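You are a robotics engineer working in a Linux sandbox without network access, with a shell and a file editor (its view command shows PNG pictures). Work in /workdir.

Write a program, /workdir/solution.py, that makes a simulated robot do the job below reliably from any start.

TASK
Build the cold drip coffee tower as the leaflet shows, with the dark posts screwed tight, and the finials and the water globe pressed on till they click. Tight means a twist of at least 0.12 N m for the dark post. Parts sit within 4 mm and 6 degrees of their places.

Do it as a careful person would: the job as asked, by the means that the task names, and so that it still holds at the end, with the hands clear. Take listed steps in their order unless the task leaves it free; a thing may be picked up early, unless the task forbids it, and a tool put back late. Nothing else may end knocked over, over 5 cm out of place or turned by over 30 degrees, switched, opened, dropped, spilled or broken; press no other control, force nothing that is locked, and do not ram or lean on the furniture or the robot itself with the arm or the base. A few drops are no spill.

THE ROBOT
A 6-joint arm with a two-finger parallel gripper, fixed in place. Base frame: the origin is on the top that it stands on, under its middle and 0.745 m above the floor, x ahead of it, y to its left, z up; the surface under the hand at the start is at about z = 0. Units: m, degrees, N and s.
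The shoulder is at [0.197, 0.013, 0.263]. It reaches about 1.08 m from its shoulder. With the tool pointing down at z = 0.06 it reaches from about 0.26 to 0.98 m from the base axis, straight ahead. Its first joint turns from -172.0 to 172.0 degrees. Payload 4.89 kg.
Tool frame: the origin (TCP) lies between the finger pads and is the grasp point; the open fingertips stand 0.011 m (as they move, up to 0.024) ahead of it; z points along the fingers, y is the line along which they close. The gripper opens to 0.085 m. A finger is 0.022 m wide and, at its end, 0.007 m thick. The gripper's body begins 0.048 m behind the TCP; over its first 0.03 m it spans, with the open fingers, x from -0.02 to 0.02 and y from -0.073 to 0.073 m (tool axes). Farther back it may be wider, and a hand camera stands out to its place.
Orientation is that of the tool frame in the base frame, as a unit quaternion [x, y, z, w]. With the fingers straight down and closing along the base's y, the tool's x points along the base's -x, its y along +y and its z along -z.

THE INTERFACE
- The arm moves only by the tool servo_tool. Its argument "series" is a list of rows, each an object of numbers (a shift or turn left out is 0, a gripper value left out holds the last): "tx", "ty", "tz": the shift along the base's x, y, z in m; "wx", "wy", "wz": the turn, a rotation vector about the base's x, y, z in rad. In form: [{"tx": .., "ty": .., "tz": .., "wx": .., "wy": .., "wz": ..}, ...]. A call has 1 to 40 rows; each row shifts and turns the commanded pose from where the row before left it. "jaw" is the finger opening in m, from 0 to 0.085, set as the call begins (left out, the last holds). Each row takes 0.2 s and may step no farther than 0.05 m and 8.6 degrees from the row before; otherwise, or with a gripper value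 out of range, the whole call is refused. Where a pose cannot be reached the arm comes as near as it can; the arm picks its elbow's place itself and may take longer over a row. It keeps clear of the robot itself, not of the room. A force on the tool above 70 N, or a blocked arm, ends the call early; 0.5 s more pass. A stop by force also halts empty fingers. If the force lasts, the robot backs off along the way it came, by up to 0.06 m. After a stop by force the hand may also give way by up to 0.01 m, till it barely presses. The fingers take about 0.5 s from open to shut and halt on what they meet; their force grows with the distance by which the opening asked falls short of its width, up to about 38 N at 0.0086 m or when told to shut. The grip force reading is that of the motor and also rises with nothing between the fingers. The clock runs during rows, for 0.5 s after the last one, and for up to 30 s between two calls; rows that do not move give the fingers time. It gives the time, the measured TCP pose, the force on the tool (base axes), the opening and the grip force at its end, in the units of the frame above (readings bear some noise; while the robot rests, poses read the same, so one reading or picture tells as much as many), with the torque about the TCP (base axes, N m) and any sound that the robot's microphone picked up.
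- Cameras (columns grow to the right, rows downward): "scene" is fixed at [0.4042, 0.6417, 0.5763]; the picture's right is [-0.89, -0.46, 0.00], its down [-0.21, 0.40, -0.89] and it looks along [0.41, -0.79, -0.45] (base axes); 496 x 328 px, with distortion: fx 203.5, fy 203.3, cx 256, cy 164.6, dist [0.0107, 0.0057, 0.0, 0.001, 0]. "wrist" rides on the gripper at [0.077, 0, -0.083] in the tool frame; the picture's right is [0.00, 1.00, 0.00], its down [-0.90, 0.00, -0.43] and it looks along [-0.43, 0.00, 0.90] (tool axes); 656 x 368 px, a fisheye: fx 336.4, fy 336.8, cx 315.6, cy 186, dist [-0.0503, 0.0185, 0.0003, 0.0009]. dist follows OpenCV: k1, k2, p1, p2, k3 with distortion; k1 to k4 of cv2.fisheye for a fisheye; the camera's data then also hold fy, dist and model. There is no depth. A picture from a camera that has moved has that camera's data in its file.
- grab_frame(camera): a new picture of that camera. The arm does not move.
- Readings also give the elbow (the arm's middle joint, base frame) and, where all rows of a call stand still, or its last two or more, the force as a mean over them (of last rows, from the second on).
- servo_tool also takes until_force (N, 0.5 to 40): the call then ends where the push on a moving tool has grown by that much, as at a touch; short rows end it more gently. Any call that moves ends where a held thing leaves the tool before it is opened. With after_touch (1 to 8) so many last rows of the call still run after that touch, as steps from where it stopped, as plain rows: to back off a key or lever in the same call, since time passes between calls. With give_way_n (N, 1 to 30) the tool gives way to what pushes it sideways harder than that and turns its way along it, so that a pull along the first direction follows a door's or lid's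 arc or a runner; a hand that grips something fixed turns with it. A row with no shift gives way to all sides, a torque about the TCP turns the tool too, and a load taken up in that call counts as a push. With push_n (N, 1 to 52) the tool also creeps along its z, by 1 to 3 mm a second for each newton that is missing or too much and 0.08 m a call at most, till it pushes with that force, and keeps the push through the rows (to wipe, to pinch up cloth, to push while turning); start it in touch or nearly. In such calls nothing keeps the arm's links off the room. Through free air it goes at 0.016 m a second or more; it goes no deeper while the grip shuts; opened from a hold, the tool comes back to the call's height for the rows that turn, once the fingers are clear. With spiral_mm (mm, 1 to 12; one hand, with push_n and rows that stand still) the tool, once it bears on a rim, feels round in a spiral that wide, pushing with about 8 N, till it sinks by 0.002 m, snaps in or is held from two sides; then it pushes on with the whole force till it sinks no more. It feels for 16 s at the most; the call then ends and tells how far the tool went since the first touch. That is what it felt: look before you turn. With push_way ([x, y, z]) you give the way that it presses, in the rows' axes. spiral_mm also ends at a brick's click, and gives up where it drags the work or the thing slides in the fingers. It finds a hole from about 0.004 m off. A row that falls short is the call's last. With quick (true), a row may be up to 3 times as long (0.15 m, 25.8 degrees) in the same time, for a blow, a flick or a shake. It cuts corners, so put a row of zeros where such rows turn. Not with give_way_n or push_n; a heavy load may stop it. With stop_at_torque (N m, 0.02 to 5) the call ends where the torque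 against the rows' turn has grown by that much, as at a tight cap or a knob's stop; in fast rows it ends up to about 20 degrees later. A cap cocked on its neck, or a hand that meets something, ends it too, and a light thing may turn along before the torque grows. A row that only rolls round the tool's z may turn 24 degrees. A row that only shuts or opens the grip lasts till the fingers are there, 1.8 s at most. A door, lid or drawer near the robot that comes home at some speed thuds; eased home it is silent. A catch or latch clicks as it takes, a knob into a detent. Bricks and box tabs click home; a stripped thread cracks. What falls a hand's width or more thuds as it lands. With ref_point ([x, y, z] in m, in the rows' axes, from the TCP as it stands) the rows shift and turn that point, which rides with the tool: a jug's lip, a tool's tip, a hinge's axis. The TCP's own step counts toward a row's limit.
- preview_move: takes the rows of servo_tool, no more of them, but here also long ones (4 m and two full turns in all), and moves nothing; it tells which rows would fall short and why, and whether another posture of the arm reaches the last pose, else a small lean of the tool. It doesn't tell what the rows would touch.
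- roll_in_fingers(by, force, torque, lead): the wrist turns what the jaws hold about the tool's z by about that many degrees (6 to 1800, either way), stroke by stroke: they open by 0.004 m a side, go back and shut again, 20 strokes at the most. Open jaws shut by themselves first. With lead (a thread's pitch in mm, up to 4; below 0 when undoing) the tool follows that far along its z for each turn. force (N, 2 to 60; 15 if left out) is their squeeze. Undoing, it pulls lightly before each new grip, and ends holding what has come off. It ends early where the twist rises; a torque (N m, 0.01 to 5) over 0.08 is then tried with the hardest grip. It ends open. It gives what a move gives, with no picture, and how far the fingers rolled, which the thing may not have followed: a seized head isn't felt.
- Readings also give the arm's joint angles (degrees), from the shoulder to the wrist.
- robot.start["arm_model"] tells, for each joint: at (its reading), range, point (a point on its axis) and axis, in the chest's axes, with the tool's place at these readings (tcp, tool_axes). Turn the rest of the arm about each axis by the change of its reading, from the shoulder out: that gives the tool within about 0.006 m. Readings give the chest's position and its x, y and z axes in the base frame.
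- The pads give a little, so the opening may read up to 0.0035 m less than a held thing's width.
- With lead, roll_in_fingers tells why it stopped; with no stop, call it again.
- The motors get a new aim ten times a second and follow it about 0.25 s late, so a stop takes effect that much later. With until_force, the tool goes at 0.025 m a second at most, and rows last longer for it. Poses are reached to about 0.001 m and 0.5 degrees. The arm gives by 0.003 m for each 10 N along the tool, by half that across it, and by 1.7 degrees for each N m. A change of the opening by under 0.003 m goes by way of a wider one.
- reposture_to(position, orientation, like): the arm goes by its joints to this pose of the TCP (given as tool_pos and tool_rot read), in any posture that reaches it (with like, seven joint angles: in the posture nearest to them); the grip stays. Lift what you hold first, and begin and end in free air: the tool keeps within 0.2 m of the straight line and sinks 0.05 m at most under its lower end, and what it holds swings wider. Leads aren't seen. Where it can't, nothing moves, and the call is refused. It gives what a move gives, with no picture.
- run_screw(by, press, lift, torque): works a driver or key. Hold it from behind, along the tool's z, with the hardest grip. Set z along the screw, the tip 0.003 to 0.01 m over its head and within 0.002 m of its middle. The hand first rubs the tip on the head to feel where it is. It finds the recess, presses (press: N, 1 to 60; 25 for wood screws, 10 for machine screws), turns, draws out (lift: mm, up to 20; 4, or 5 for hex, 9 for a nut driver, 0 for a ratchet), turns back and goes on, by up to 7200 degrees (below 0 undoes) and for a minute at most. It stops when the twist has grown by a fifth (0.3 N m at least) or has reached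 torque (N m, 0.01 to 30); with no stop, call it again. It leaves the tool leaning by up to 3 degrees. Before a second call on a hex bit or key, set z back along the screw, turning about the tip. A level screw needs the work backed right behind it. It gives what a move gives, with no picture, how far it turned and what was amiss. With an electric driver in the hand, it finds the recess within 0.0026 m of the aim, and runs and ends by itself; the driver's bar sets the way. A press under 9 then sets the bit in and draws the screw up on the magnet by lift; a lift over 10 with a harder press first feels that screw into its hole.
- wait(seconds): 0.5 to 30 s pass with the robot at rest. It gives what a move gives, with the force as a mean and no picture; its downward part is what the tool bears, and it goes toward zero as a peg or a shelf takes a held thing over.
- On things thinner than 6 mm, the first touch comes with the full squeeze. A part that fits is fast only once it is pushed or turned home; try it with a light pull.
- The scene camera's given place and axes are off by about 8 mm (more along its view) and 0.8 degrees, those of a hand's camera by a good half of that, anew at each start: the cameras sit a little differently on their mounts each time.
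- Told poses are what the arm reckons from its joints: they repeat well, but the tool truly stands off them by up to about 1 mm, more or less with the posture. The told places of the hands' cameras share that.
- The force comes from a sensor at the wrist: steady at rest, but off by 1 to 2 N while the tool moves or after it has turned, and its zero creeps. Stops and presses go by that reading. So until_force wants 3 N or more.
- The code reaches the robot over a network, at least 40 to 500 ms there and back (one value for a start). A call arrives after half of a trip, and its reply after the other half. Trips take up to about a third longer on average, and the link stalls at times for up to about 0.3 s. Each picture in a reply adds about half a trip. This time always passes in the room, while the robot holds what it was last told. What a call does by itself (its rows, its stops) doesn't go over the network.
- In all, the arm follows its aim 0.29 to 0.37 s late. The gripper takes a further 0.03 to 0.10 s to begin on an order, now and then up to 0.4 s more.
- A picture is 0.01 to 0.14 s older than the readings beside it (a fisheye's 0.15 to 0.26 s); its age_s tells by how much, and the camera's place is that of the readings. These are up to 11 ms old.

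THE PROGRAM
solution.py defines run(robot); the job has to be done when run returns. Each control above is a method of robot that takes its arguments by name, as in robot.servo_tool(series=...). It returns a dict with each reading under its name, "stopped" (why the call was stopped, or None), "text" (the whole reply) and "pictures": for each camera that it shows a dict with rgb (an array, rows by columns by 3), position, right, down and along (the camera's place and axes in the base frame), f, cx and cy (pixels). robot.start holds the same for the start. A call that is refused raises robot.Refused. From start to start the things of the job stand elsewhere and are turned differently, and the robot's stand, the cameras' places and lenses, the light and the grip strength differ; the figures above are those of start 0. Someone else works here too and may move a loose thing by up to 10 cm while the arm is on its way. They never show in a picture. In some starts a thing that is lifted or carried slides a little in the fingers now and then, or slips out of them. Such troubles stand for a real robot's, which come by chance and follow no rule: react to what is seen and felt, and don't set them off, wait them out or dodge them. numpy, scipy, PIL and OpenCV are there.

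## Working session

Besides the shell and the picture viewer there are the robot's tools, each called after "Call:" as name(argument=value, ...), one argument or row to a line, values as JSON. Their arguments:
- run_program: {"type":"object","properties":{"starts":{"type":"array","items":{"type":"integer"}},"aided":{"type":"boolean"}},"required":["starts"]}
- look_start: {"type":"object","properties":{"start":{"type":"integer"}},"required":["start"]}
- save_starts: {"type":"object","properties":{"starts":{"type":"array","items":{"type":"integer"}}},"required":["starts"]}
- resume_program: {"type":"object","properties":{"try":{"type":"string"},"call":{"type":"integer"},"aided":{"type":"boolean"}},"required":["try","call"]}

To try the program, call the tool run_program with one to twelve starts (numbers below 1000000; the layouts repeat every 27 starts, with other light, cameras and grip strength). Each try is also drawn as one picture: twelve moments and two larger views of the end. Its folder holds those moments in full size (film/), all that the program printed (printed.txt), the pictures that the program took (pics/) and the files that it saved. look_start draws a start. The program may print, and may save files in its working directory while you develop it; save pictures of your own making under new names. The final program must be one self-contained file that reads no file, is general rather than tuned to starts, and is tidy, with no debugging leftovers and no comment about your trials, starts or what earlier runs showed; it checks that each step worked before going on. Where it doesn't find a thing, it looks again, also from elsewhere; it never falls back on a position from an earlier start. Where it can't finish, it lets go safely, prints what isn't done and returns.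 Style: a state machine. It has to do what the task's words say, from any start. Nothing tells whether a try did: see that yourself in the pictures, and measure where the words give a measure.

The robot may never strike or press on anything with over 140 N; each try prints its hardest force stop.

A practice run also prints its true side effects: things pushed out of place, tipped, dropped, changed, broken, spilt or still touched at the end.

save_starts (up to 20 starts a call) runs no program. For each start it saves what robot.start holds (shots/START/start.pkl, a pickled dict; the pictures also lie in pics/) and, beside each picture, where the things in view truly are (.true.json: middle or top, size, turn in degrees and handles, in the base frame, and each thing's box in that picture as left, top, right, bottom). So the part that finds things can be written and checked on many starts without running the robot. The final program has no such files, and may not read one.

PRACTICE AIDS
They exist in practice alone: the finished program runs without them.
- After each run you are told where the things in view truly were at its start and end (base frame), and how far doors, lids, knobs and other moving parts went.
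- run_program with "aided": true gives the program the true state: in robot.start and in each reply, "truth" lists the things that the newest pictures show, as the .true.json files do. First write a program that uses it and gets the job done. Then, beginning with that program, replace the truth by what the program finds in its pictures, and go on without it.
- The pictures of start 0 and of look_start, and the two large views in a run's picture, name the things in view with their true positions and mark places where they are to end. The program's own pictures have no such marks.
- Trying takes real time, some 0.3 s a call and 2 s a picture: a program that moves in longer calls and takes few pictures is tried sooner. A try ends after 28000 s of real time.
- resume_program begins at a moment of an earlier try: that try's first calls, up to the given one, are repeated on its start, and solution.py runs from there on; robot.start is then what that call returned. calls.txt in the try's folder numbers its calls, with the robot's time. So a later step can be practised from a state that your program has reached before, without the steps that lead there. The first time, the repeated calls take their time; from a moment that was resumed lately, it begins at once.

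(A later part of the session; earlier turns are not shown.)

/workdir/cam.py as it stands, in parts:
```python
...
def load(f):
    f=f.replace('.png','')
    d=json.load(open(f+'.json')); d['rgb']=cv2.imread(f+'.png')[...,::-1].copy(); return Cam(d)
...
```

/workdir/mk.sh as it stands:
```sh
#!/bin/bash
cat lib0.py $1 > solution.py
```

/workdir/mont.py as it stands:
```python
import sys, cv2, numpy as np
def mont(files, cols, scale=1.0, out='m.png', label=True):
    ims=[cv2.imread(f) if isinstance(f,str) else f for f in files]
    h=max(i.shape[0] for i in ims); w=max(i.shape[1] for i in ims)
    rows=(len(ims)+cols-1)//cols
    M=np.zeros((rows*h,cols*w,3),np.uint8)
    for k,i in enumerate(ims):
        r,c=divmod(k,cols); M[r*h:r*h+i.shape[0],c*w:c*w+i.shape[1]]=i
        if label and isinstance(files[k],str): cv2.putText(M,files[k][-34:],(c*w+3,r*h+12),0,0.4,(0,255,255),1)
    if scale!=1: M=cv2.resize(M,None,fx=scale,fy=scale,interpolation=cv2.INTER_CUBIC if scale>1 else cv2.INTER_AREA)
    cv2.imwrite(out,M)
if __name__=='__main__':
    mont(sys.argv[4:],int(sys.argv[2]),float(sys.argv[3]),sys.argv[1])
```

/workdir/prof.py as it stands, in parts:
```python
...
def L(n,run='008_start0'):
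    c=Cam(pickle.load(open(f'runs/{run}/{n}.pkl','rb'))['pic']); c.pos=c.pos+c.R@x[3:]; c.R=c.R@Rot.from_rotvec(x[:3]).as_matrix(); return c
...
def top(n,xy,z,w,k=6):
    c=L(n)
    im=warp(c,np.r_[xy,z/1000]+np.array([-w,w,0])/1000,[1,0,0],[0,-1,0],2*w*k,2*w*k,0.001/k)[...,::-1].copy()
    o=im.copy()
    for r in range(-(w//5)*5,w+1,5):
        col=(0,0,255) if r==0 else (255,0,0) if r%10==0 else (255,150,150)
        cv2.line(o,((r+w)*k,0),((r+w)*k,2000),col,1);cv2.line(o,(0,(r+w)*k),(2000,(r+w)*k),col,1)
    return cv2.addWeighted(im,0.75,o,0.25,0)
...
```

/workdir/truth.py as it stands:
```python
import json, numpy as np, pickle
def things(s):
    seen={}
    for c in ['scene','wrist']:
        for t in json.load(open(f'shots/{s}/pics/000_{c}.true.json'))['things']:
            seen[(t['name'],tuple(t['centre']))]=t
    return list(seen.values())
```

View /workdir/pics/m1.png

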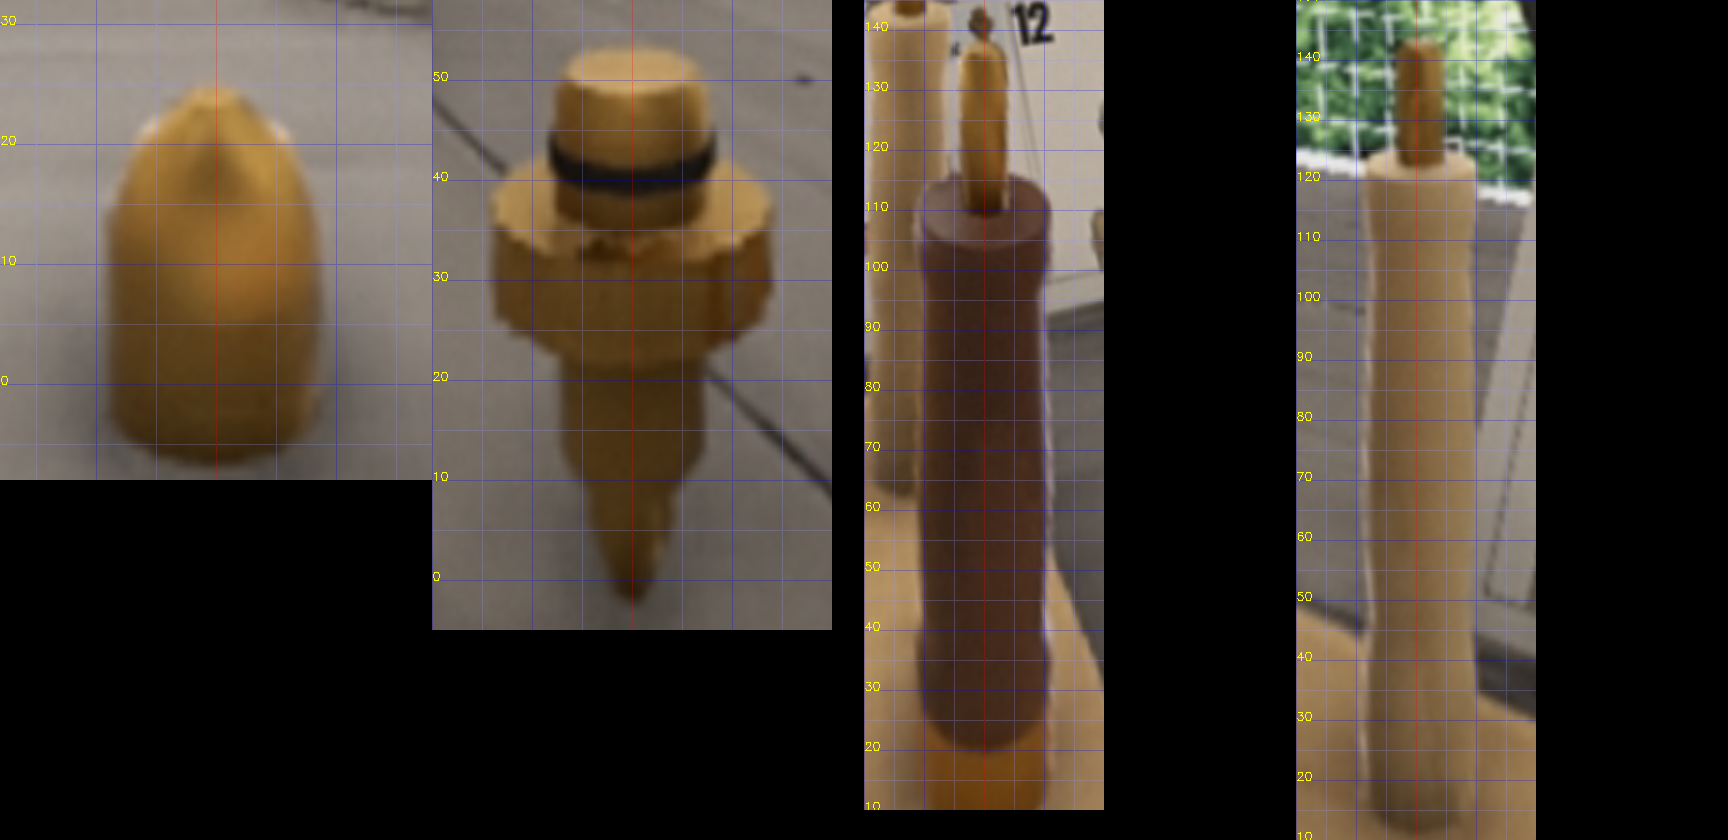

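View /workdir/pics/m2.png

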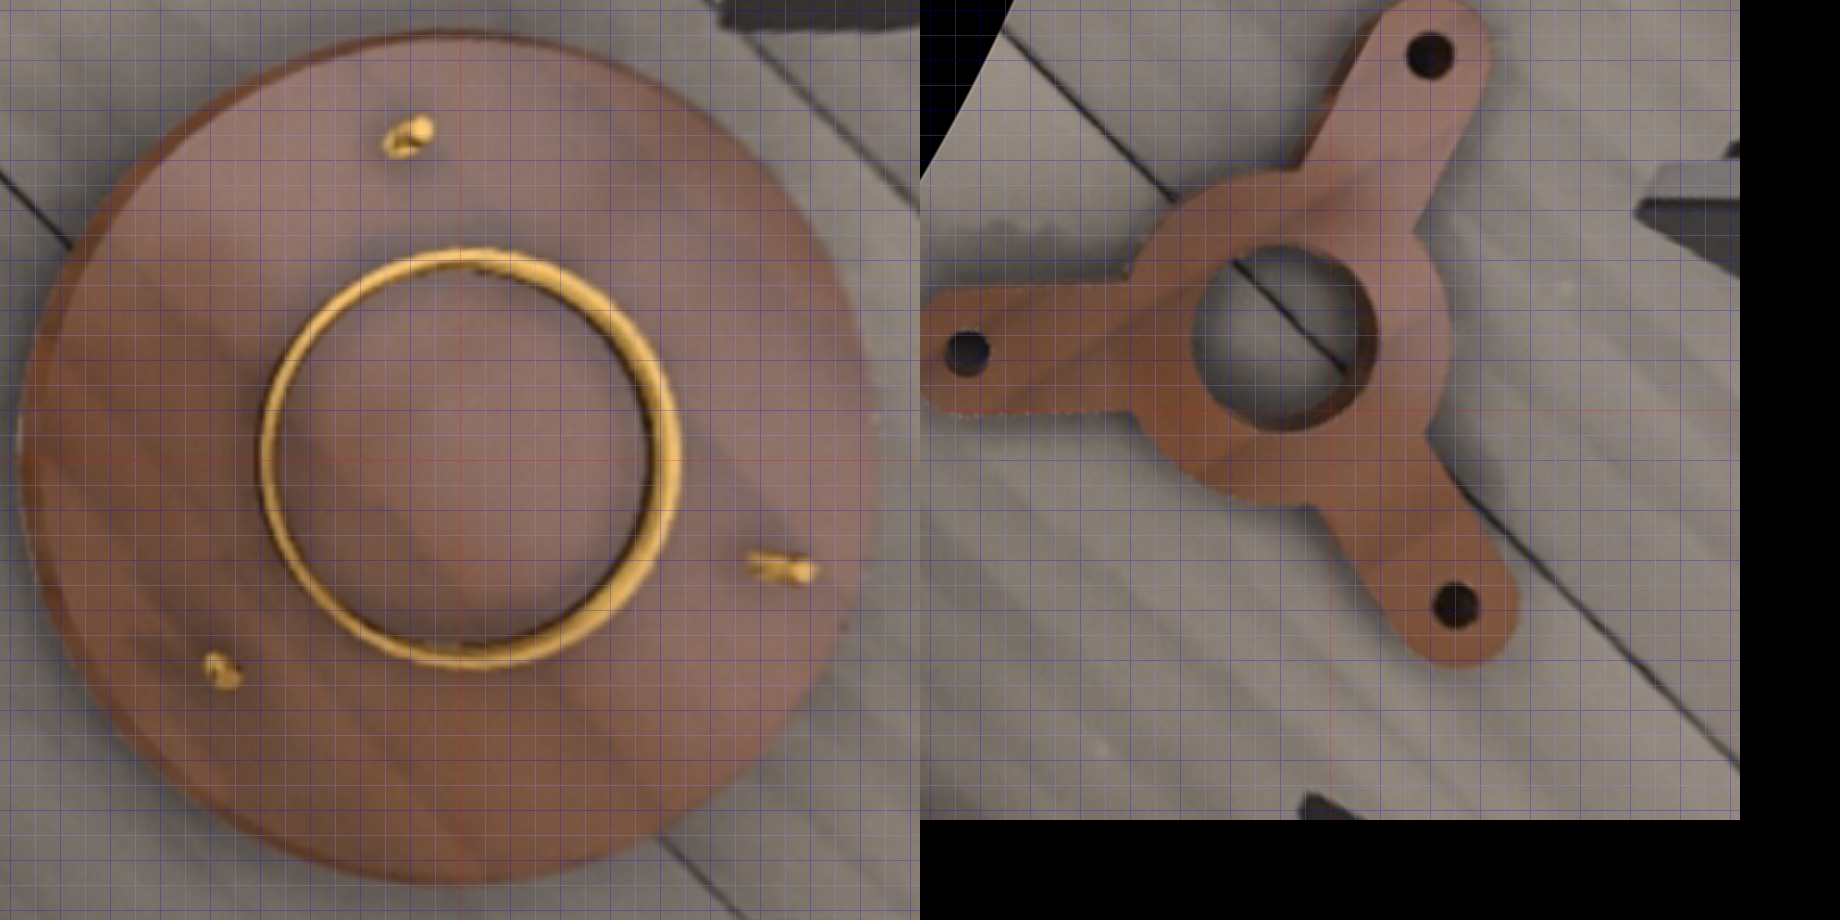

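```bash
cd /workdir
cat > kin.py <<'E'
import numpy as np
from scipy.spatial.transform import Rotation as Rot
def attitude(yaw,tilt=0.0):
    return Rot.from_euler('ZY',[yaw,-tilt],degrees=True).as_matrix()@np.diag([-1.,1,-1])
class Kin:
    def __init__(s,start):
        m=start['arm_model']; k=[i for i,a in enumerate(m['axis']) if np.any(a)]; s.k=k
        C=np.array(start['chest axes']).T; o=np.array(start['chest position'])
        s.at=np.radians(np.array(m['at'])[k]); s.rng=np.radians(np.array(m['range'])[k])
        s.pt=np.array(m['point'])[k]@C.T+o; s.ax=np.array(m['axis'])[k]@C.T; s.ax/=np.linalg.norm(s.ax,axis=1)[:,None]
        s.tcp=C@m['tcp']+o; s.R=C@np.array(m['tool_axes']).T
    def fk(s,q):
        R=np.eye(3); t=np.zeros(3); P=[];A=[]
        for p,a,Ri in zip(s.pt,s.ax,Rot.from_rotvec(s.ax*(q-s.at)[:,None]).as_matrix()):
            P.append(R@p+t); A.append(R@a); t=t+R@(p-Ri@p); R=R@Ri
        return R@s.tcp+t,R@s.R,np.array(P),np.array(A)
    def ik(s,p,R,q):
        q=q.copy()
        for _ in range(40):
            pp,RR,P,A=s.fk(q); e=np.r_[p-pp,0.3*Rot.from_matrix(R@RR.T).as_rotvec()]
            if np.linalg.norm(e)<1e-4: return q
            J=np.r_[np.cross(A,pp-P).T,0.3*A.T]
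            d=J.T@np.linalg.solve(J@J.T+1e-4*np.eye(6),e); q=np.clip(q+d*min(1,0.4/abs(d).max()),s.rng[:,0],s.rng[:,1])
        return None
E
cat > reach.py <<'E'
from kin import *
from truth import *
for s in range(27):
    st=pickle.load(open(f'shots/{s}/start.pkl','rb')); K=Kin(st)
    out=[]
    for nm in ['valve plate','drip valve']:
      t=[t for t in things(s) if t['name']==nm][0]
      if nm=='drip valve':
        out.append('valve r=%.3f'%np.hypot(t['centre'][0]-.06,t['centre'][1])); continue
      a0=t['yaw']+90; u=lambda a:np.array([np.cos(np.radians(a)),np.sin(np.radians(a)),0])
      hub=np.array(t['centre'])-0.016*u(a0)
      for k in range(3):
        a=a0+120*k
        for flip in (0,180):
          yaw=(a+flip+180+25)%360-180-25
          best=None
          for tilt in sorted(range(-50,51,5),key=abs):
            R=attitude(yaw,tilt); tip=hub+0.052*u(a); tip[2]=0.001+0.011*abs(np.sin(np.radians(tilt)))
            p=tip-R[:,2]*0.024
            q=np.radians([-25,60,50,110,90,np.clip(-25-yaw,-170,170)])
            q1=K.ik(p,R,q); q2=K.ik(p+[0,0,0.03],R,q)
            if q1 is not None and q2 is not None and np.degrees(min(q1[2],q2[2]))>12: best=(tilt,int(np.degrees(q1[5]))); break
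          if best: out.append((int(yaw),'in' if flip else 'out',*best))
    print(s,'r=%.3f'%np.hypot(hub[0]-.06,hub[1]),out)
E
time python3 reach.py
```

```text
0 r=1.052 [(147, 'out', -20, -174), (-33, 'in', 20, 5), 'valve r=0.940']
1 r=0.964 [(45, 'out', 40, -72), (-135, 'in', -40, 107), (-195, 'out', 0, 169), (-15, 'in', 0, -10), (-75, 'out', 40, 48), (105, 'in', -40, -131), 'valve r=0.843']
2 r=0.989 [(28, 'out', 45, -54), (-152, 'in', -45, 125), (-32, 'in', 5, 3), 'valve r=0.629']
3 r=1.011 [(-165, 'out', -15, 133), (15, 'in', 15, -46), 'valve r=0.564']
4 r=1.002 [(-54, 'out', 50, 19), (126, 'in', -50, -160), (-174, 'out', -10, 141), (6, 'in', 10, -38), 'valve r=0.686']
5 r=0.989 [(-138, 'out', -30, 99), (42, 'in', 30, -80), (-18, 'out', 35, -9), (-198, 'in', -35, 170), (102, 'out', -20, -125), (-78, 'in', 20, 54), 'valve r=0.951']
6 r=0.970 [(-31, 'in', 0, 2), (29, 'out', 35, -58), (-151, 'in', -35, 121), 'valve r=0.803']
7 r=0.890 [(61, 'out', 0, -91), (-119, 'in', 0, 88), (-179, 'out', 0, 143), (1, 'in', 0, -36), (-59, 'out', 5, 24), (121, 'in', -5, -155), 'valve r=0.534']
8 r=1.035 [(-148, 'out', -40, 116), (32, 'in', 40, -63), 'valve r=0.642']
9 r=0.994 [(-51, 'out', 40, 20), (129, 'in', -40, -159), (-171, 'out', -10, 139), (9, 'in', 10, -40), 'valve r=0.939']
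10 r=0.980 [(26, 'out', 35, -51), (-154, 'in', -35, 128), (146, 'out', -5, -171), (-34, 'in', 5, 8), 'valve r=0.646']
11 r=1.040 ['valve r=0.455']
12 r=0.931 [(135, 'out', 0, -170), (-45, 'in', 0, 9), (-105, 'out', 25, 70), (75, 'in', -25, -109), (15, 'out', 15, -50), (-165, 'in', -15, 129), 'valve r=0.912']
13 r=1.035 [(116, 'out', -30, -141), (-64, 'in', 30, 38), 'valve r=0.601']
14 r=1.008 [(-182, 'out', -10, 153), (-2, 'in', 10, -26), 'valve r=0.811']
15 r=0.957 [(-38, 'out', 25, 8), (142, 'in', -25, -171), (-158, 'out', 0, 126), (22, 'in', 0, -53), 'valve r=0.626']
16 r=0.956 [(-124, 'out', -25, 89), (56, 'in', 25, -90), (-4, 'out', 25, -20), (-184, 'in', -25, 159), (116, 'out', -5, -137), (-64, 'in', 5, 42), 'valve r=0.721']
17 r=1.010 [(-38, 'out', 45, 7), (142, 'in', -45, -172), (-158, 'out', -20, 123), (22, 'in', 20, -56), 'valve r=0.857']
18 r=0.973 [(-8, 'out', 30, -28), (-188, 'in', -30, 151), (112, 'out', -5, -146), (-68, 'in', 5, 33), 'valve r=0.538']
19 r=0.996 [(-30, 'out', 35, 0), (-150, 'out', -20, 113), (30, 'in', 20, -66), 'valve r=0.997']
20 r=0.922 [(-142, 'out', 0, 106), (38, 'in', 0, -73), (-22, 'out', 15, -10), (-202, 'in', -15, 169), (98, 'out', 0, -127), (-82, 'in', 0, 52), 'valve r=0.400']
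21 r=1.047 [(-31, 'in', 20, 3), 'valve r=0.624']
22 r=1.008 [(-203, 'out', -10, 171), (-23, 'in', 10, -8), 'valve r=0.581']
23 r=0.954 [(-163, 'out', 0, 131), (17, 'in', 0, -48), (-43, 'out', 25, 13), (137, 'in', -25, -166), 'valve r=0.852']
24 r=1.040 [(129, 'out', -20, -157), (-51, 'in', 20, 22), 'valve r=0.821']
25 r=1.024 [(138, 'out', -15, -162), (-42, 'in', 15, 17), 'valve r=0.537']
26 r=0.994 [(-1, 'out', 35, -25), (-181, 'in', -35, 154), (119, 'out', -10, -144), (-61, 'in', 10, 35), 'valve r=0.858']
real	0m26.446s
user	0m26.513s
sys	0m0.072s
```

```bash
cd /workdir
cat > lib1.py <<'E'
import numpy as np, cv2, time, pickle
from scipy.spatial.transform import Rotation as Rot
def attitude(yaw,tilt=0.0):
    return Rot.from_euler('ZY',[yaw,-tilt],degrees=True).as_matrix()@np.diag([-1.,1,-1])
def polar(a,r=1.): return np.array([r*np.cos(np.radians(a)),r*np.sin(np.radians(a)),0])
KEYS=['tx','ty','tz','wx','wy','wz']
class Arm:
    def __init__(s,robot):
        s.r=robot; s.last=robot.start; s.sync(); s.n=0
    def sync(s):
        s.p=np.array(s.last['tool_pos']); s.R=Rot.from_quat(s.last['tool_rot']).as_matrix()
    def pr(s,tag,rep):
        s.last=rep
        extra={k:v for k,v in rep.items() if k not in ('text','time','tool_pos','tool_rot','force','wrist_torque','width','finger_force','joint angles','elbow','chest position','chest axes','pictures','truth',"joints allow a turn about the tool's z of") and v is not None}
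        print(tag,rep['time'],rep['tool_pos'],'e',np.round((rep['tool_pos']-s.p)*1000,1),'F',rep['force'],'T',rep['wrist_torque'],'w',rep['width'],rep['finger_force'],extra)
        return rep
    def go(s,p=None,R=None,step=0.045,tag=None,still=0,**k):
        R=s.R if R is None else R; p=s.p if p is None else np.array(p,float)
        d=p-s.p; w=Rot.from_matrix(R@s.R.T).as_rotvec()
        n=max(1,int(np.ceil(max(np.linalg.norm(d)/step,np.degrees(np.linalg.norm(w))/8))))
        rows=[dict(zip(KEYS,map(float,np.r_[d,w]/n)))]*n+[dict(tx=0.0)]*still
        rep=s.last=s.r.servo_tool(series=rows,**k); s.p=p; s.R=R
        if tag or rep['stopped']: s.pr(tag or 'go',rep)
        if rep['stopped']: s.wait('  after'); s.sync()
        return rep
    def z(s,z,**k): return s.go([s.p[0],s.p[1],z],**k)
    def wait(s,tag=None):
        s.last=s.r.wait(seconds=0.5)
        if tag: s.pr(tag,s.last)
    def jaw(s,w,tag='jaw'): return s.go(jaw=w,still=3,tag=tag)
    def shot(s,name=None,cam='wrist'):
        s.wait(); rep=s.r.grab_frame(camera=cam); s.n+=1
        pic=rep['pictures'][cam]
        pickle.dump(dict(pic=pic,truth=rep.get('truth'),last={k:v for k,v in s.last.items() if k!='pictures'}),open(f'{name or "s%02d"%s.n}.pkl','wb'))
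        return pic
    def truth(s,name):
        print('TRUTH',[(t['centre'],t['yaw'],t['tilt']) for t in s.r.grab_frame(camera='scene')['truth'] if t['name']==name])
E
sed -i 's/lib0/lib1/' mk.sh
cat > e1.py <<'E'
def run(robot):
    a=Arm(robot)
    a.z(0.39); a.go([0.6,-0.1,0.35],attitude(0))
    B=np.array([0.637,-0.170,0])
    P=np.array([0.748,-0.348,0])
    a.go(P+[0,0,0.2],attitude(-3),jaw=0.045); a.shot('hover')
    for i in range(3):
        a.z(0.18); a.wait('rep'); a.z(0.19)
    a.z(0.108,step=0.02,tag='down',until_force=8); a.wait('w')
    a.jaw(0.0); a.shot('grip')
    a.z(0.16,step=0.01,tag='lift'); a.z(0.24); a.shot('lifted')
    S=B+polar(-19,0.064)
    a.go(S+[0,0,0.145]); a.shot('over'); a.wait('over')
    a.z(0.105,step=0.004,until_force=6,tag='touch'); a.shot('touch')
    for i in range(2):
        r=robot.roll_in_fingers(by=720,force=30,torque=0.2,lead=1.5); a.pr('roll',r); print(r['text']); a.sync(); a.truth('dark post')
    a.z(0.2); a.shot('done')
E
./mk.sh e1.py
```

```text
(no output)
```

Call:
run_program(
  starts=[0],
  aided=true,
)

```text
start 0: the program ran to its end; ended at 138 s after 38 calls; force stops 0; side effects: none; picture: runs/009_start0/film.png
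truly, at the start (base frame, m): tower base middle [0.637, -0.17, 0.018], turned 131.0 degrees; pale post middle [0.784, -0.477, 0.082], turned 132.0 degrees; pale post middle [0.744, -0.433, 0.082], turned 132.0 degrees; pale post middle [0.704, -0.388, 0.082], turned 132.0 degrees; coffee carafe middle [0.469, -0.109, 0.041], turned 132.0 degrees; wide ring plate middle [0.853, -0.229, 0.005], turned -147.0 degrees; grounds glass middle [0.482, 0.256, 0.035], turned 124.0 degrees; ceramic filter middle [0.606, 0.015, 0.025], turned -88.0 degrees; drip dish middle [0.505, 0.025, 0.009], turned 139.0 degrees; valve plate middle [1.033, -0.357, 0.005], turned 57.0 degrees; drip valve middle [0.9, -0.423, 0.026], turned -46.0 degrees; globe lid middle [0.481, 0.133, 0.016], turned 115.0 degrees; dark post middle [0.829, -0.437, 0.079], turned 132.0 degrees; brass finial middle [0.61, 0.096, 0.013], turned 144.0 degrees; dark post middle [0.788, -0.393, 0.079], turned 132.0 degrees; brass finial middle [0.704, 0.063, 0.013], turned -138.0 degrees
truly, at the end (base frame, m): tower base middle [0.638, -0.17, 0.018], turned 131.0 degrees; pale post middle [0.784, -0.477, 0.082], turned 132.0 degrees; pale post middle [0.744, -0.433, 0.082], turned 132.0 degrees; pale post middle [0.704, -0.388, 0.082], turned 132.0 degrees; coffee carafe middle [0.469, -0.109, 0.041], turned 132.0 degrees; wide ring plate middle [0.853, -0.229, 0.005], turned -147.0 degrees; grounds glass middle [0.482, 0.256, 0.035], turned 124.0 degrees; ceramic filter middle [0.606, 0.015, 0.025], turned -88.0 degrees; drip dish middle [0.505, 0.025, 0.009], turned 139.0 degrees; valve plate middle [1.033, -0.357, 0.005], turned 57.0 degrees; drip valve middle [0.9, -0.423, 0.026], turned -46.0 degrees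; globe lid middle [0.481, 0.133, 0.016], turned 115.0 degrees; dark post middle [0.829, -0.437, 0.079], turned 132.0 degrees; brass finial middle [0.61, 0.096, 0.013], turned 144.0 degrees; dark post middle [0.788, -0.393, 0.079], turned 132.0 degrees; brass finial middle [0.704, 0.063, 0.013], turned -138.0 degrees
7479, -0.3477, 0.1096] e [-0.1  0.3  1.6] F [0.6, 1.0, 1.0] T [-0.27, 0.07, 0.02] w 0.0218 37.7 {'mean force': [0.32, 1.01, 1.32]}
lift 27.1 [0.7479, -0.3478, 0.161] e [-0.1  0.2  1. ] F [0.3, 0.7, -0.5] T [-0.09, 0.05, 0.0] w 0.0218 37.9 {}
over 34.0 [0.698, -0.1918, 0.1461] e [ 0.5 -1.   1.1] F [0.8, 1.4, 0.1] T [-0.19, 0.11, 0.02] w 0.0218 37.7 {'mean force': [0.85, 1.44, 0.12]}
touch 36.5 [0.6976, -0.1916, 0.1176] e [ 0.1 -0.8 12.6] F [-0.3, -0.2, 0.3] T [0.02, -0.02, 0.02] w 0.0218 37.6 {'stopped': "stopped in row 10: the force on the tool changed by as much as was asked; the commanded pose now lies on the row's line, as far along as the tool got", 'stopped in row 10': "the force on the tool changed by as much as was asked; the commanded pose now lies on the row's line, as far along as the tool got"}
  after 37.5 [0.6976, -0.1916, 0.1176] e [ 0.1 -0.8 12.6] F [-0.2, -0.1, -0.1] T [0.02, -0.02, 0.02] w 0.0218 37.9 {'mean force': [-0.16, -0.27, 0.05]}
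roll 79.2 [0.6981, -0.1913, 0.1156] e [ 0.5  0.3 -2. ] F [-2.9, 5.1, 1.0] T [-0.61, -0.47, -0.02] w 0.034 0.0 {'mean force': [-3.11, 5.1, 0.82], 'fingers rolled': 720.0, 'strokes': 5}
time: 79.2
tool_pos: [0.6981, -0.1913, 0.1156]
tool_rot: [1.0, -0.029, 0.004, 0.0]
force: [-2.9, 5.1, 1.0]
mean force: [-3.11, 5.1, 0.82]
wrist_torque: [-0.61, -0.47, -0.02]
width: 0.034
finger_force: 0.0
joint angles: [-28.4, 35.8, 0.0, 93.9, 130.2, 89.8, 154.9]
elbow: [0.2818, -0.1119, 0.6079]
chest position: [-0.0001, 0.0001, 0.263]
chest axes: [[1.0, 0.0, 0.0], [0.0, 1.0, 0.0], [0.0, 0.0, 1.0]]
fingers rolled: 720.0
strokes: 5
TRUTH [([0.829, -0.437, 0.079], 132.0, 0), ([0.788, -0.393, 0.079], 132.0, 0)]
roll 135.9 [0.6981, -0.1913, 0.1144] e [ 0.   0.  -1.2] F [-2.3, 4.4, 0.4] T [-0.51, -0.37, -0.01] w 0.0333 0.1 {'stopped': 'the twist at the wrist rose to the torque asked for', 'mean force': [-2.21, 4.21, 0.41], 'fingers rolled': 667.0, 'strokes': 6}
time: 135.9
tool_pos: [0.6981, -0.1913, 0.1144]
tool_rot: [0.875, 0.485, 0.003, 0.002]
force: [-2.3, 4.4, 0.4]
mean force: [-2.21, 4.21, 0.41]
wrist_torque: [-0.51, -0.37, -0.01]
width: 0.0333
finger_force: 0.1
joint angles: [-28.4, 36.0, 0.0, 93.9, 130.3, 89.8, 93.6]
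elbow: [0.2831, -0.1131, 0.6069]
chest position: [-0.0001, 0.0001, 0.263]
chest axes: [[1.0, 0.0, 0.0], [0.0, 1.0, 0.0], [0.0, 0.0, 1.0]]
fingers rolled: 667.0
strokes: 6
stopped: the twist at the wrist rose to the torque asked for
TRUTH [([0.829, -0.437, 0.079], 132.0, 0), ([0.788, -0.393, 0.079], 132.0, 0)]
```

```bash
cd /workdir; d=$(ls -d runs/* | tail -1); head -c 3500 $d/printed.txt; python3 mont.py pics/m1.png 3 1 $(ls $d/pics/*wrist.png | tail -n +2)
```

```text
rep 11.1 [0.7479, -0.3482, 0.1814] e [-0.1 -0.2  1.4] F [0.4, 0.5, 0.1] T [-0.07, 0.05, -0.01] w 0.0451 0.0 {'mean force': [0.39, 0.55, 0.16]}
rep 13.8 [0.748, -0.3475, 0.1817] e [0.  0.5 1.7] F [-0.3, 0.3, 0.2] T [-0.05, -0.04, -0.01] w 0.0451 0.1 {'mean force': [-0.41, 0.53, 0.15]}
rep 16.6 [0.7479, -0.3476, 0.1813] e [-0.1  0.4  1.3] F [-0.8, 0.1, -0.1] T [-0.01, -0.11, 0.01] w 0.0451 0.1 {'mean force': [-0.9, 0.02, 0.02]}
down 21.4 [0.7479, -0.3476, 0.1094] e [-0.1  0.4  1.4] F [0.2, 1.1, 1.3] T [-0.17, 0.03, 0.03] w 0.0451 0.0 {}
w 22.4 [0.7479, -0.3476, 0.1093] e [-0.1  0.4  1.3] F [-0.4, 0.8, 1.0] T [-0.12, -0.06, 0.02] w 0.0451 0.1 {'mean force': [-0.21, 0.82, 1.13]}
jaw 24.1 [0.7479, -0.3477, 0.1096] e [-0.1  0.3  1.6] F [0.6, 1.0, 1.0] T [-0.27, 0.07, 0.02] w 0.0218 37.7 {'mean force': [0.32, 1.01, 1.32]}
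lift 27.1 [0.7479, -0.3478, 0.161] e [-0.1  0.2  1. ] F [0.3, 0.7, -0.5] T [-0.09, 0.05, 0.0] w 0.0218 37.9 {}
over 34.0 [0.698, -0.1918, 0.1461] e [ 0.5 -1.   1.1] F [0.8, 1.4, 0.1] T [-0.19, 0.11, 0.02] w 0.0218 37.7 {'mean force': [0.85, 1.44, 0.12]}
touch 36.5 [0.6976, -0.1916, 0.1176] e [ 0.1 -0.8 12.6] F [-0.3, -0.2, 0.3] T [0.02, -0.02, 0.02] w 0.0218 37.6 {'stopped': "stopped in row 10: the force on the tool changed by as much as was asked; the commanded pose now lies on the row's line, as far along as the tool got", 'stopped in row 10': "the force on the tool changed by as much as was asked; the commanded pose now lies on the row's line, as far along as the tool got"}
  after 37.5 [0.6976, -0.1916, 0.1176] e [ 0.1 -0.8 12.6] F [-0.2, -0.1, -0.1] T [0.02, -0.02, 0.02] w 0.0218 37.9 {'mean force': [-0.16, -0.27, 0.05]}
roll 79.2 [0.6981, -0.1913, 0.1156] e [ 0.5  0.3 -2. ] F [-2.9, 5.1, 1.0] T [-0.61, -0.47, -0.02] w 0.034 0.0 {'mean force': [-3.11, 5.1, 0.82], 'fingers rolled': 720.0, 'strokes': 5}
time: 79.2
tool_pos: [0.6981, -0.1913, 0.1156]
tool_rot: [1.0, -0.029, 0.004, 0.0]
force: [-2.9, 5.1, 1.0]
mean force: [-3.11, 5.1, 0.82]
wrist_torque: [-0.61, -0.47, -0.02]
width: 0.034
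finger_force: 0.0
joint angles: [-28.4, 35.8, 0.0, 93.9, 130.2, 89.8, 154.9]
elbow: [0.2818, -0.1119, 0.6079]
chest position: [-0.0001, 0.0001, 0.263]
chest axes: [[1.0, 0.0, 0.0], [0.0, 1.0, 0.0], [0.0, 0.0, 1.0]]
fingers rolled: 720.0
strokes: 5
TRUTH [([0.829, -0.437, 0.079], 132.0, 0), ([0.788, -0.393, 0.079], 132.0, 0)]
roll 135.9 [0.6981, -0.1913, 0.1144] e [ 0.   0.  -1.2] F [-2.3, 4.4, 0.4] T [-0.51, -0.37, -0.01] w 0.0333 0.1 {'stopped': 'the twist at the wrist rose to the torque asked for', 'mean force': [-2.21, 4.21, 0.41], 'fingers rolled': 667.0, 'strokes': 6}
time: 135.9
tool_pos: [0.6981, -0.1913, 0.1144]
tool_rot: [0.875, 0.485, 0.003, 0.002]
force: [-2.3, 4.4, 0.4]
mean force: [-2.21, 4.21, 0.41]
wrist_torque: [-0.51, -0.37, -0.01]
width: 0.0333
finger_force: 0.1
joint angles: [-28.4, 36.0, 0.0, 93.9, 130.3, 89.8, 93.6]
elbow: [0.2831, -0.1131, 0.6069]
chest position: [-0.0001, 0.0001, 0.263]
chest axes: [[1.0, 0.0, 0.0], [0.0, 1.0, 0.0], [0.0, 0.0, 1.0]]
fingers rolled: 667.0
strokes: 6
stopped: the twist at the wrist rose to the torque asked for
TRUTH [([0.829, -0.437, 0.079], 132.0, 0), ([0.788, -0.393, 0.079], 132.0, 0)]
```

View /workdir/pics/m1.png

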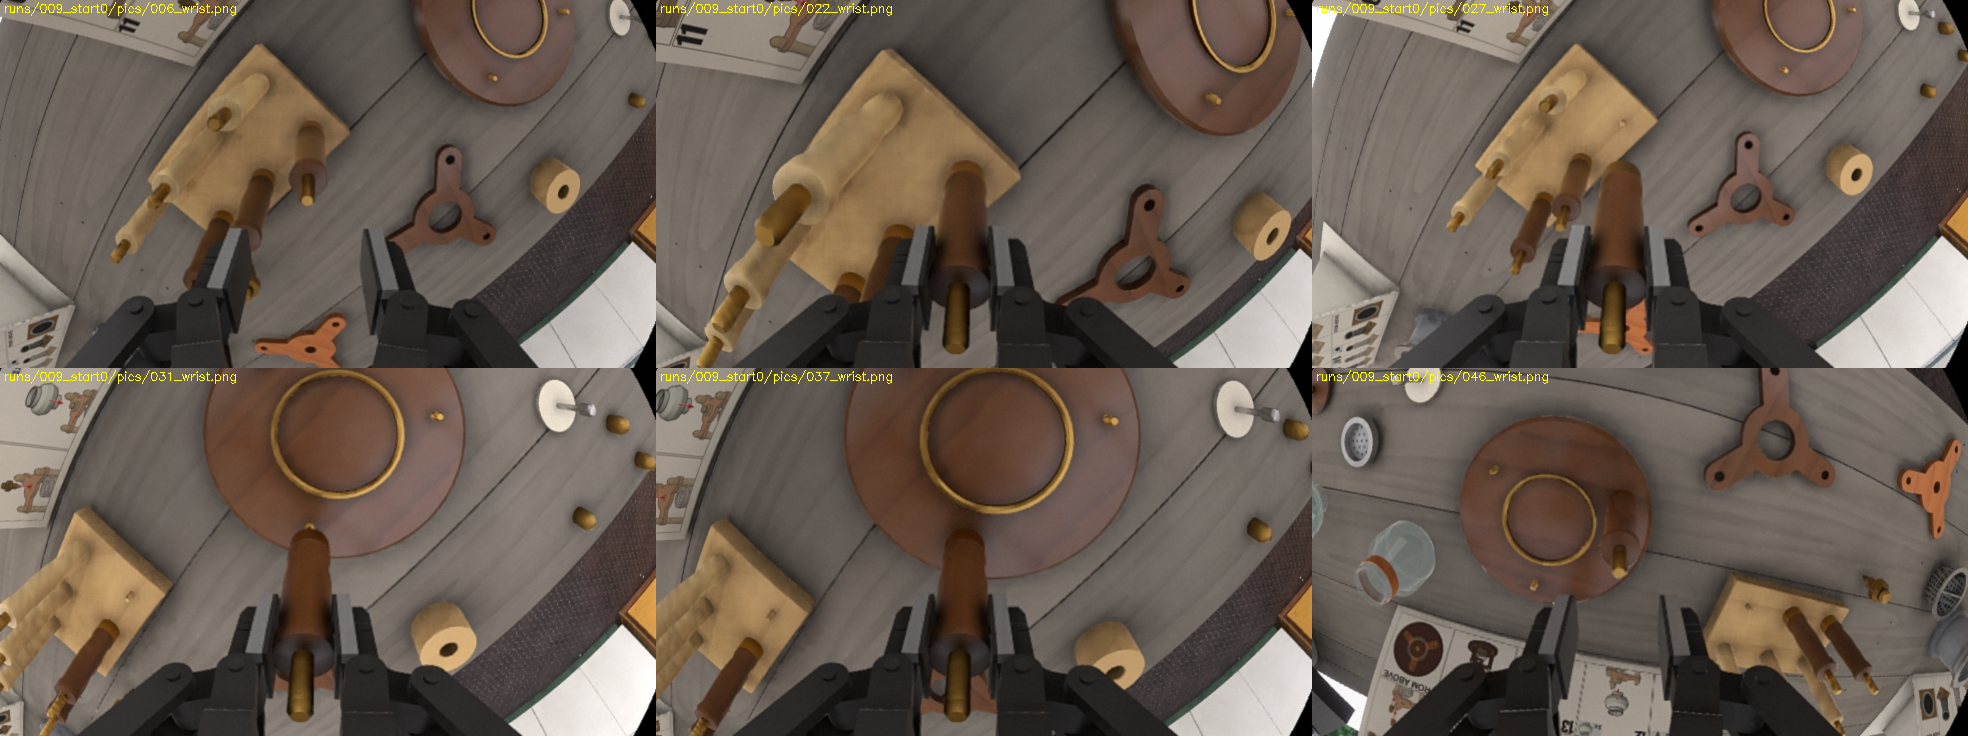

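```bash
cd /workdir
python3 -c "
from prof import *
c=L('globe1'); im=top('globe1',[0.375,0.037],78,36,6); cv2.imwrite('pics/m1.png',im)
"
python3 - <<'E'
s=open('/workdir/lib1.py').read()
s=s.replace("extra={k:v for k,v in rep.items() if k not in","extra={k:(v[:45] if isinstance(v,str) and 'force on the tool' in v else v) for k,v in rep.items() if not k.startswith('stopped in') and k not in")
open('/workdir/lib1.py','w').write(s)
E
cat > e1.py <<'E'
def run(robot):
    a=Arm(robot)
    B=np.array([0.6375,-0.170,0])
    def pick(P,z,yaw,w,H=0.25,name=''):
        P=np.array([P[0],P[1],0.])
        a.z(H); a.go(P+[0,0,H],attitude(yaw),jaw=w)
        a.z(z+0.03); a.z(z,step=0.02,until_force=8); a.wait(name+' at'); a.jaw(0.0,'  grip')
        a.z(z+0.03,step=0.01); a.z(H)
    def put(P,z0,z1,yaw,F=6,name=''):
        a.go([P[0],P[1],a.p[2]],attitude(yaw)); a.z(z0); a.wait('  over'); a.shot(name+'_over')
        a.z(z1,step=0.004,until_force=F,tag='  touch')
    def free(w,dz=0.05):
        a.jaw(w,None); a.z(a.p[2]+dz,step=0.02)
    for P,ang in [((0.788,-0.393),-138.6),((0.829,-0.437),101.2)]:
        pick(P,0.108,-3,0.045,0.27,'dark')
        put(B+polar(ang,0.064),0.135,0.105,-3,name='dark%d'%ang)
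        r=robot.roll_in_fingers(by=1800,force=30,torque=0.2,lead=1.0); a.pr('roll',r); a.sync()
        a.z(0.25); a.go(R=attitude(-90)); a.go(R=attitude(0))
    pick((0.469,-0.109),0.081,-18.5,0.07,0.25,'carafe'); put(B,0.125,0.10,-18.5,name='carafe'); free(0.06); a.truth('coffee carafe')
    H=np.array([0.8444,-0.215,0]); pick(H+polar(-57.3,0.009),0.0185,-57.3,0.078,0.22,'ring')
    put(B+polar(-18.6,0.009),0.172,0.128,-18.6,F=4,name='ring'); free(0.078); a.truth('wide ring plate')
    pick((0.482,0.256),0.068,-18.5,0.075,0.25,'glass'); put(B,0.205,0.18,-18.5,name='glass'); free(0.075); a.truth('grounds glass')
    pick((0.606,0.015),0.062,-18.5,0.03,0.28,'filter'); put(B,0.26,0.185,-18.5,name='filter'); a.shot('filter_in'); free(0.016); a.truth('ceramic filter')
    pick((0.505,0.025),0.027,-18.5,0.075,0.25,'dish'); put(B,0.228,0.205,-18.5,name='dish'); free(0.075); a.truth('drip dish')
    a.shot('end')
E
./mk.sh e1.py
```

```text
(no output)
```

Call:
resume_program(
  try="009_start0",
  call=37,
  aided=true,
)

```text
start 0: the program ran to its end; ended at 442 s after 132 calls; force stops 0; side effects: none; picture: runs/010_start0/film.png
truly, at the start (base frame, m): tower base middle [0.637, -0.17, 0.018], turned 131.0 degrees; pale post middle [0.784, -0.477, 0.082], turned 132.0 degrees; pale post middle [0.744, -0.433, 0.082], turned 132.0 degrees; pale post middle [0.704, -0.388, 0.082], turned 132.0 degrees; coffee carafe middle [0.469, -0.109, 0.041], turned 132.0 degrees; wide ring plate middle [0.853, -0.229, 0.005], turned -147.0 degrees; grounds glass middle [0.482, 0.256, 0.035], turned 124.0 degrees; ceramic filter middle [0.606, 0.015, 0.025], turned -88.0 degrees; drip dish middle [0.505, 0.025, 0.009], turned 139.0 degrees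; valve plate middle [1.033, -0.357, 0.005], turned 57.0 degrees; drip valve middle [0.9, -0.423, 0.026], turned -46.0 degrees; globe lid middle [0.481, 0.133, 0.016], turned 115.0 degrees; dark post middle [0.829, -0.437, 0.079], turned 132.0 degrees; brass finial middle [0.61, 0.096, 0.013], turned 144.0 degrees; dark post middle [0.788, -0.393, 0.079], turned 132.0 degrees; brass finial middle [0.704, 0.063, 0.013], turned -138.0 degrees
truly, at the end (base frame, m): tower base middle [0.636, -0.168, 0.018], turned 133.0 degrees; pale post middle [0.784, -0.477, 0.082], turned 132.0 degrees; pale post middle [0.744, -0.433, 0.082], turned 132.0 degrees; pale post middle [0.704, -0.388, 0.082], turned 132.0 degrees; coffee carafe middle [0.637, -0.169, 0.065], turned 131.0 degrees; wide ring plate middle [0.652, -0.173, 0.122], turned -107.0 degrees; grounds glass middle [0.637, -0.169, 0.154], turned 127.0 degrees; ceramic filter middle [0.637, -0.169, 0.156], turned -87.0 degrees; drip dish middle [0.638, -0.17, 0.191], turned 140.0 degrees; valve plate middle [1.033, -0.357, 0.005], turned 57.0 degrees; drip valve middle [0.9, -0.423, 0.026], turned -46.0 degrees; globe lid middle [0.481, 0.133, 0.016], turned 115.0 degrees; dark post middle [0.621, -0.106, 0.084], turned 142.0 degrees; brass finial middle [0.61, 0.096, 0.013], turned 144.0 degrees; dark post middle [0.589, -0.212, 0.084], turned 134.0 degrees; brass finial middle [0.704, 0.063, 0.013], turned -138.0 degrees
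.02, 0.01] w 0.0681 37.8 {'mean force': [0.18, 0.15, 0.02]}
TRUTH [([0.652, -0.176, 0.143], -109.0, 11)]
glass at 373.3 [0.4813, 0.2556, 0.0683] e [-0.7 -0.4  0.3] F [-0.4, -0.3, 0.9] T [0.03, -0.06, 0.0] w 0.0755 0.1 {'mean force': [-0.28, -0.28, 0.76]}
  grip 374.9 [0.4813, 0.2556, 0.0687] e [-0.7 -0.4  0.7] F [0.1, -0.4, 0.5] T [0.05, -0.02, 0.0] w 0.05 37.4 {'mean force': [-0.22, -0.29, 1.0]}
  over 382.7 [0.6362, -0.1717, 0.2111] e [-1.3 -1.7  6.1] F [-6.4, -2.1, 14.7] T [0.04, -0.08, -0.02] w 0.0496 36.7 {'mean force': [-6.55, -1.92, 15.07]}
  touch 384.9 [0.6361, -0.1714, 0.2112] e [-1.4 -1.4 31.2] F [-1.1, -2.3, 2.3] T [0.06, 0.2, 0.0] w 0.0496 36.0 {'stopped': 'stopped in row 2: the force on the tool chang'}
  after 386.0 [0.6361, -0.171, 0.2114] e [-1.4 -1.  31.4] F [-1.0, -3.3, 2.1] T [0.01, 0.26, 0.01] w 0.0496 37.1 {'mean force': [-0.99, -3.13, 2.36]}
TRUTH [([0.633, -0.175, 0.173], 125.0, 11)]
filter at 396.9 [0.6068, 0.016, 0.0621] e [0.8 1.  0.1] F [0.0, -0.4, -0.4] T [0.08, -0.01, 0.0] w 0.03 0.1 {'mean force': [-0.16, -0.31, -0.24]}
  grip 398.7 [0.6067, 0.016, 0.062] e [0.7 1.  0. ] F [-0.6, 0.1, -0.7] T [0.0, -0.08, 0.0] w 0.01 38.0 {'mean force': [-0.13, 0.33, -0.63]}
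  over 406.8 [0.6388, -0.169, 0.2597] e [ 1.3  1.  -0.3] F [0.7, -0.4, -0.5] T [0.07, 0.11, 0.01] w 0.01 37.9 {'mean force': [0.53, -0.33, -0.57]}
  touch 412.4 [0.6382, -0.1687, 0.1927] e [0.7 1.3 7.7] F [-0.8, 1.2, 1.3] T [-0.12, -0.12, -0.01] w 0.01 38.0 {'stopped': 'stopped in row 19: the force on the tool chan'}
  after 413.5 [0.6382, -0.1688, 0.1927] e [0.7 1.2 7.7] F [-0.3, 0.8, 0.6] T [-0.1, -0.05, -0.01] w 0.01 38.2 {'mean force': [-0.53, 0.99, 0.85]}
TRUTH [([0.637, -0.169, 0.156], -87.0, 1)]
dish at 424.9 [0.5053, 0.025, 0.0278] e [0.3 0.  0.8] F [1.6, 0.6, 0.2] T [-0.1, 0.23, 0.0] w 0.0755 0.1 {'mean force': [1.51, 0.36, 0.26]}
  grip 426.7 [0.5051, 0.0252, 0.0271] e [0.1 0.2 0.1] F [0.7, 0.3, -0.5] T [-0.04, 0.09, 0.01] w 0.0536 37.9 {'mean force': [0.98, 0.18, -0.11]}
  over 433.5 [0.6379, -0.1701, 0.2283] e [ 0.4 -0.1  0.3] F [0.9, 0.0, -0.3] T [0.02, 0.13, 0.01] w 0.0536 38.0 {'mean force': [1.0, 0.2, -0.43]}
  touch 436.8 [0.638, -0.1696, 0.209] e [0.5 0.4 4. ] F [0.4, 0.7, 0.7] T [-0.02, 0.09, 0.01] w 0.0536 37.5 {'stopped': 'stopped in row 6: the force on the tool chang'}
  after 437.8 [0.638, -0.1696, 0.209] e [0.5 0.4 4. ] F [0.2, 0.7, 0.2] T [-0.03, 0.09, 0.01] w 0.0536 37.6 {'mean force': [0.37, 0.7, 0.25]}
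TRUTH [([0.638, -0.17, 0.191], 140.0, 1)]
```

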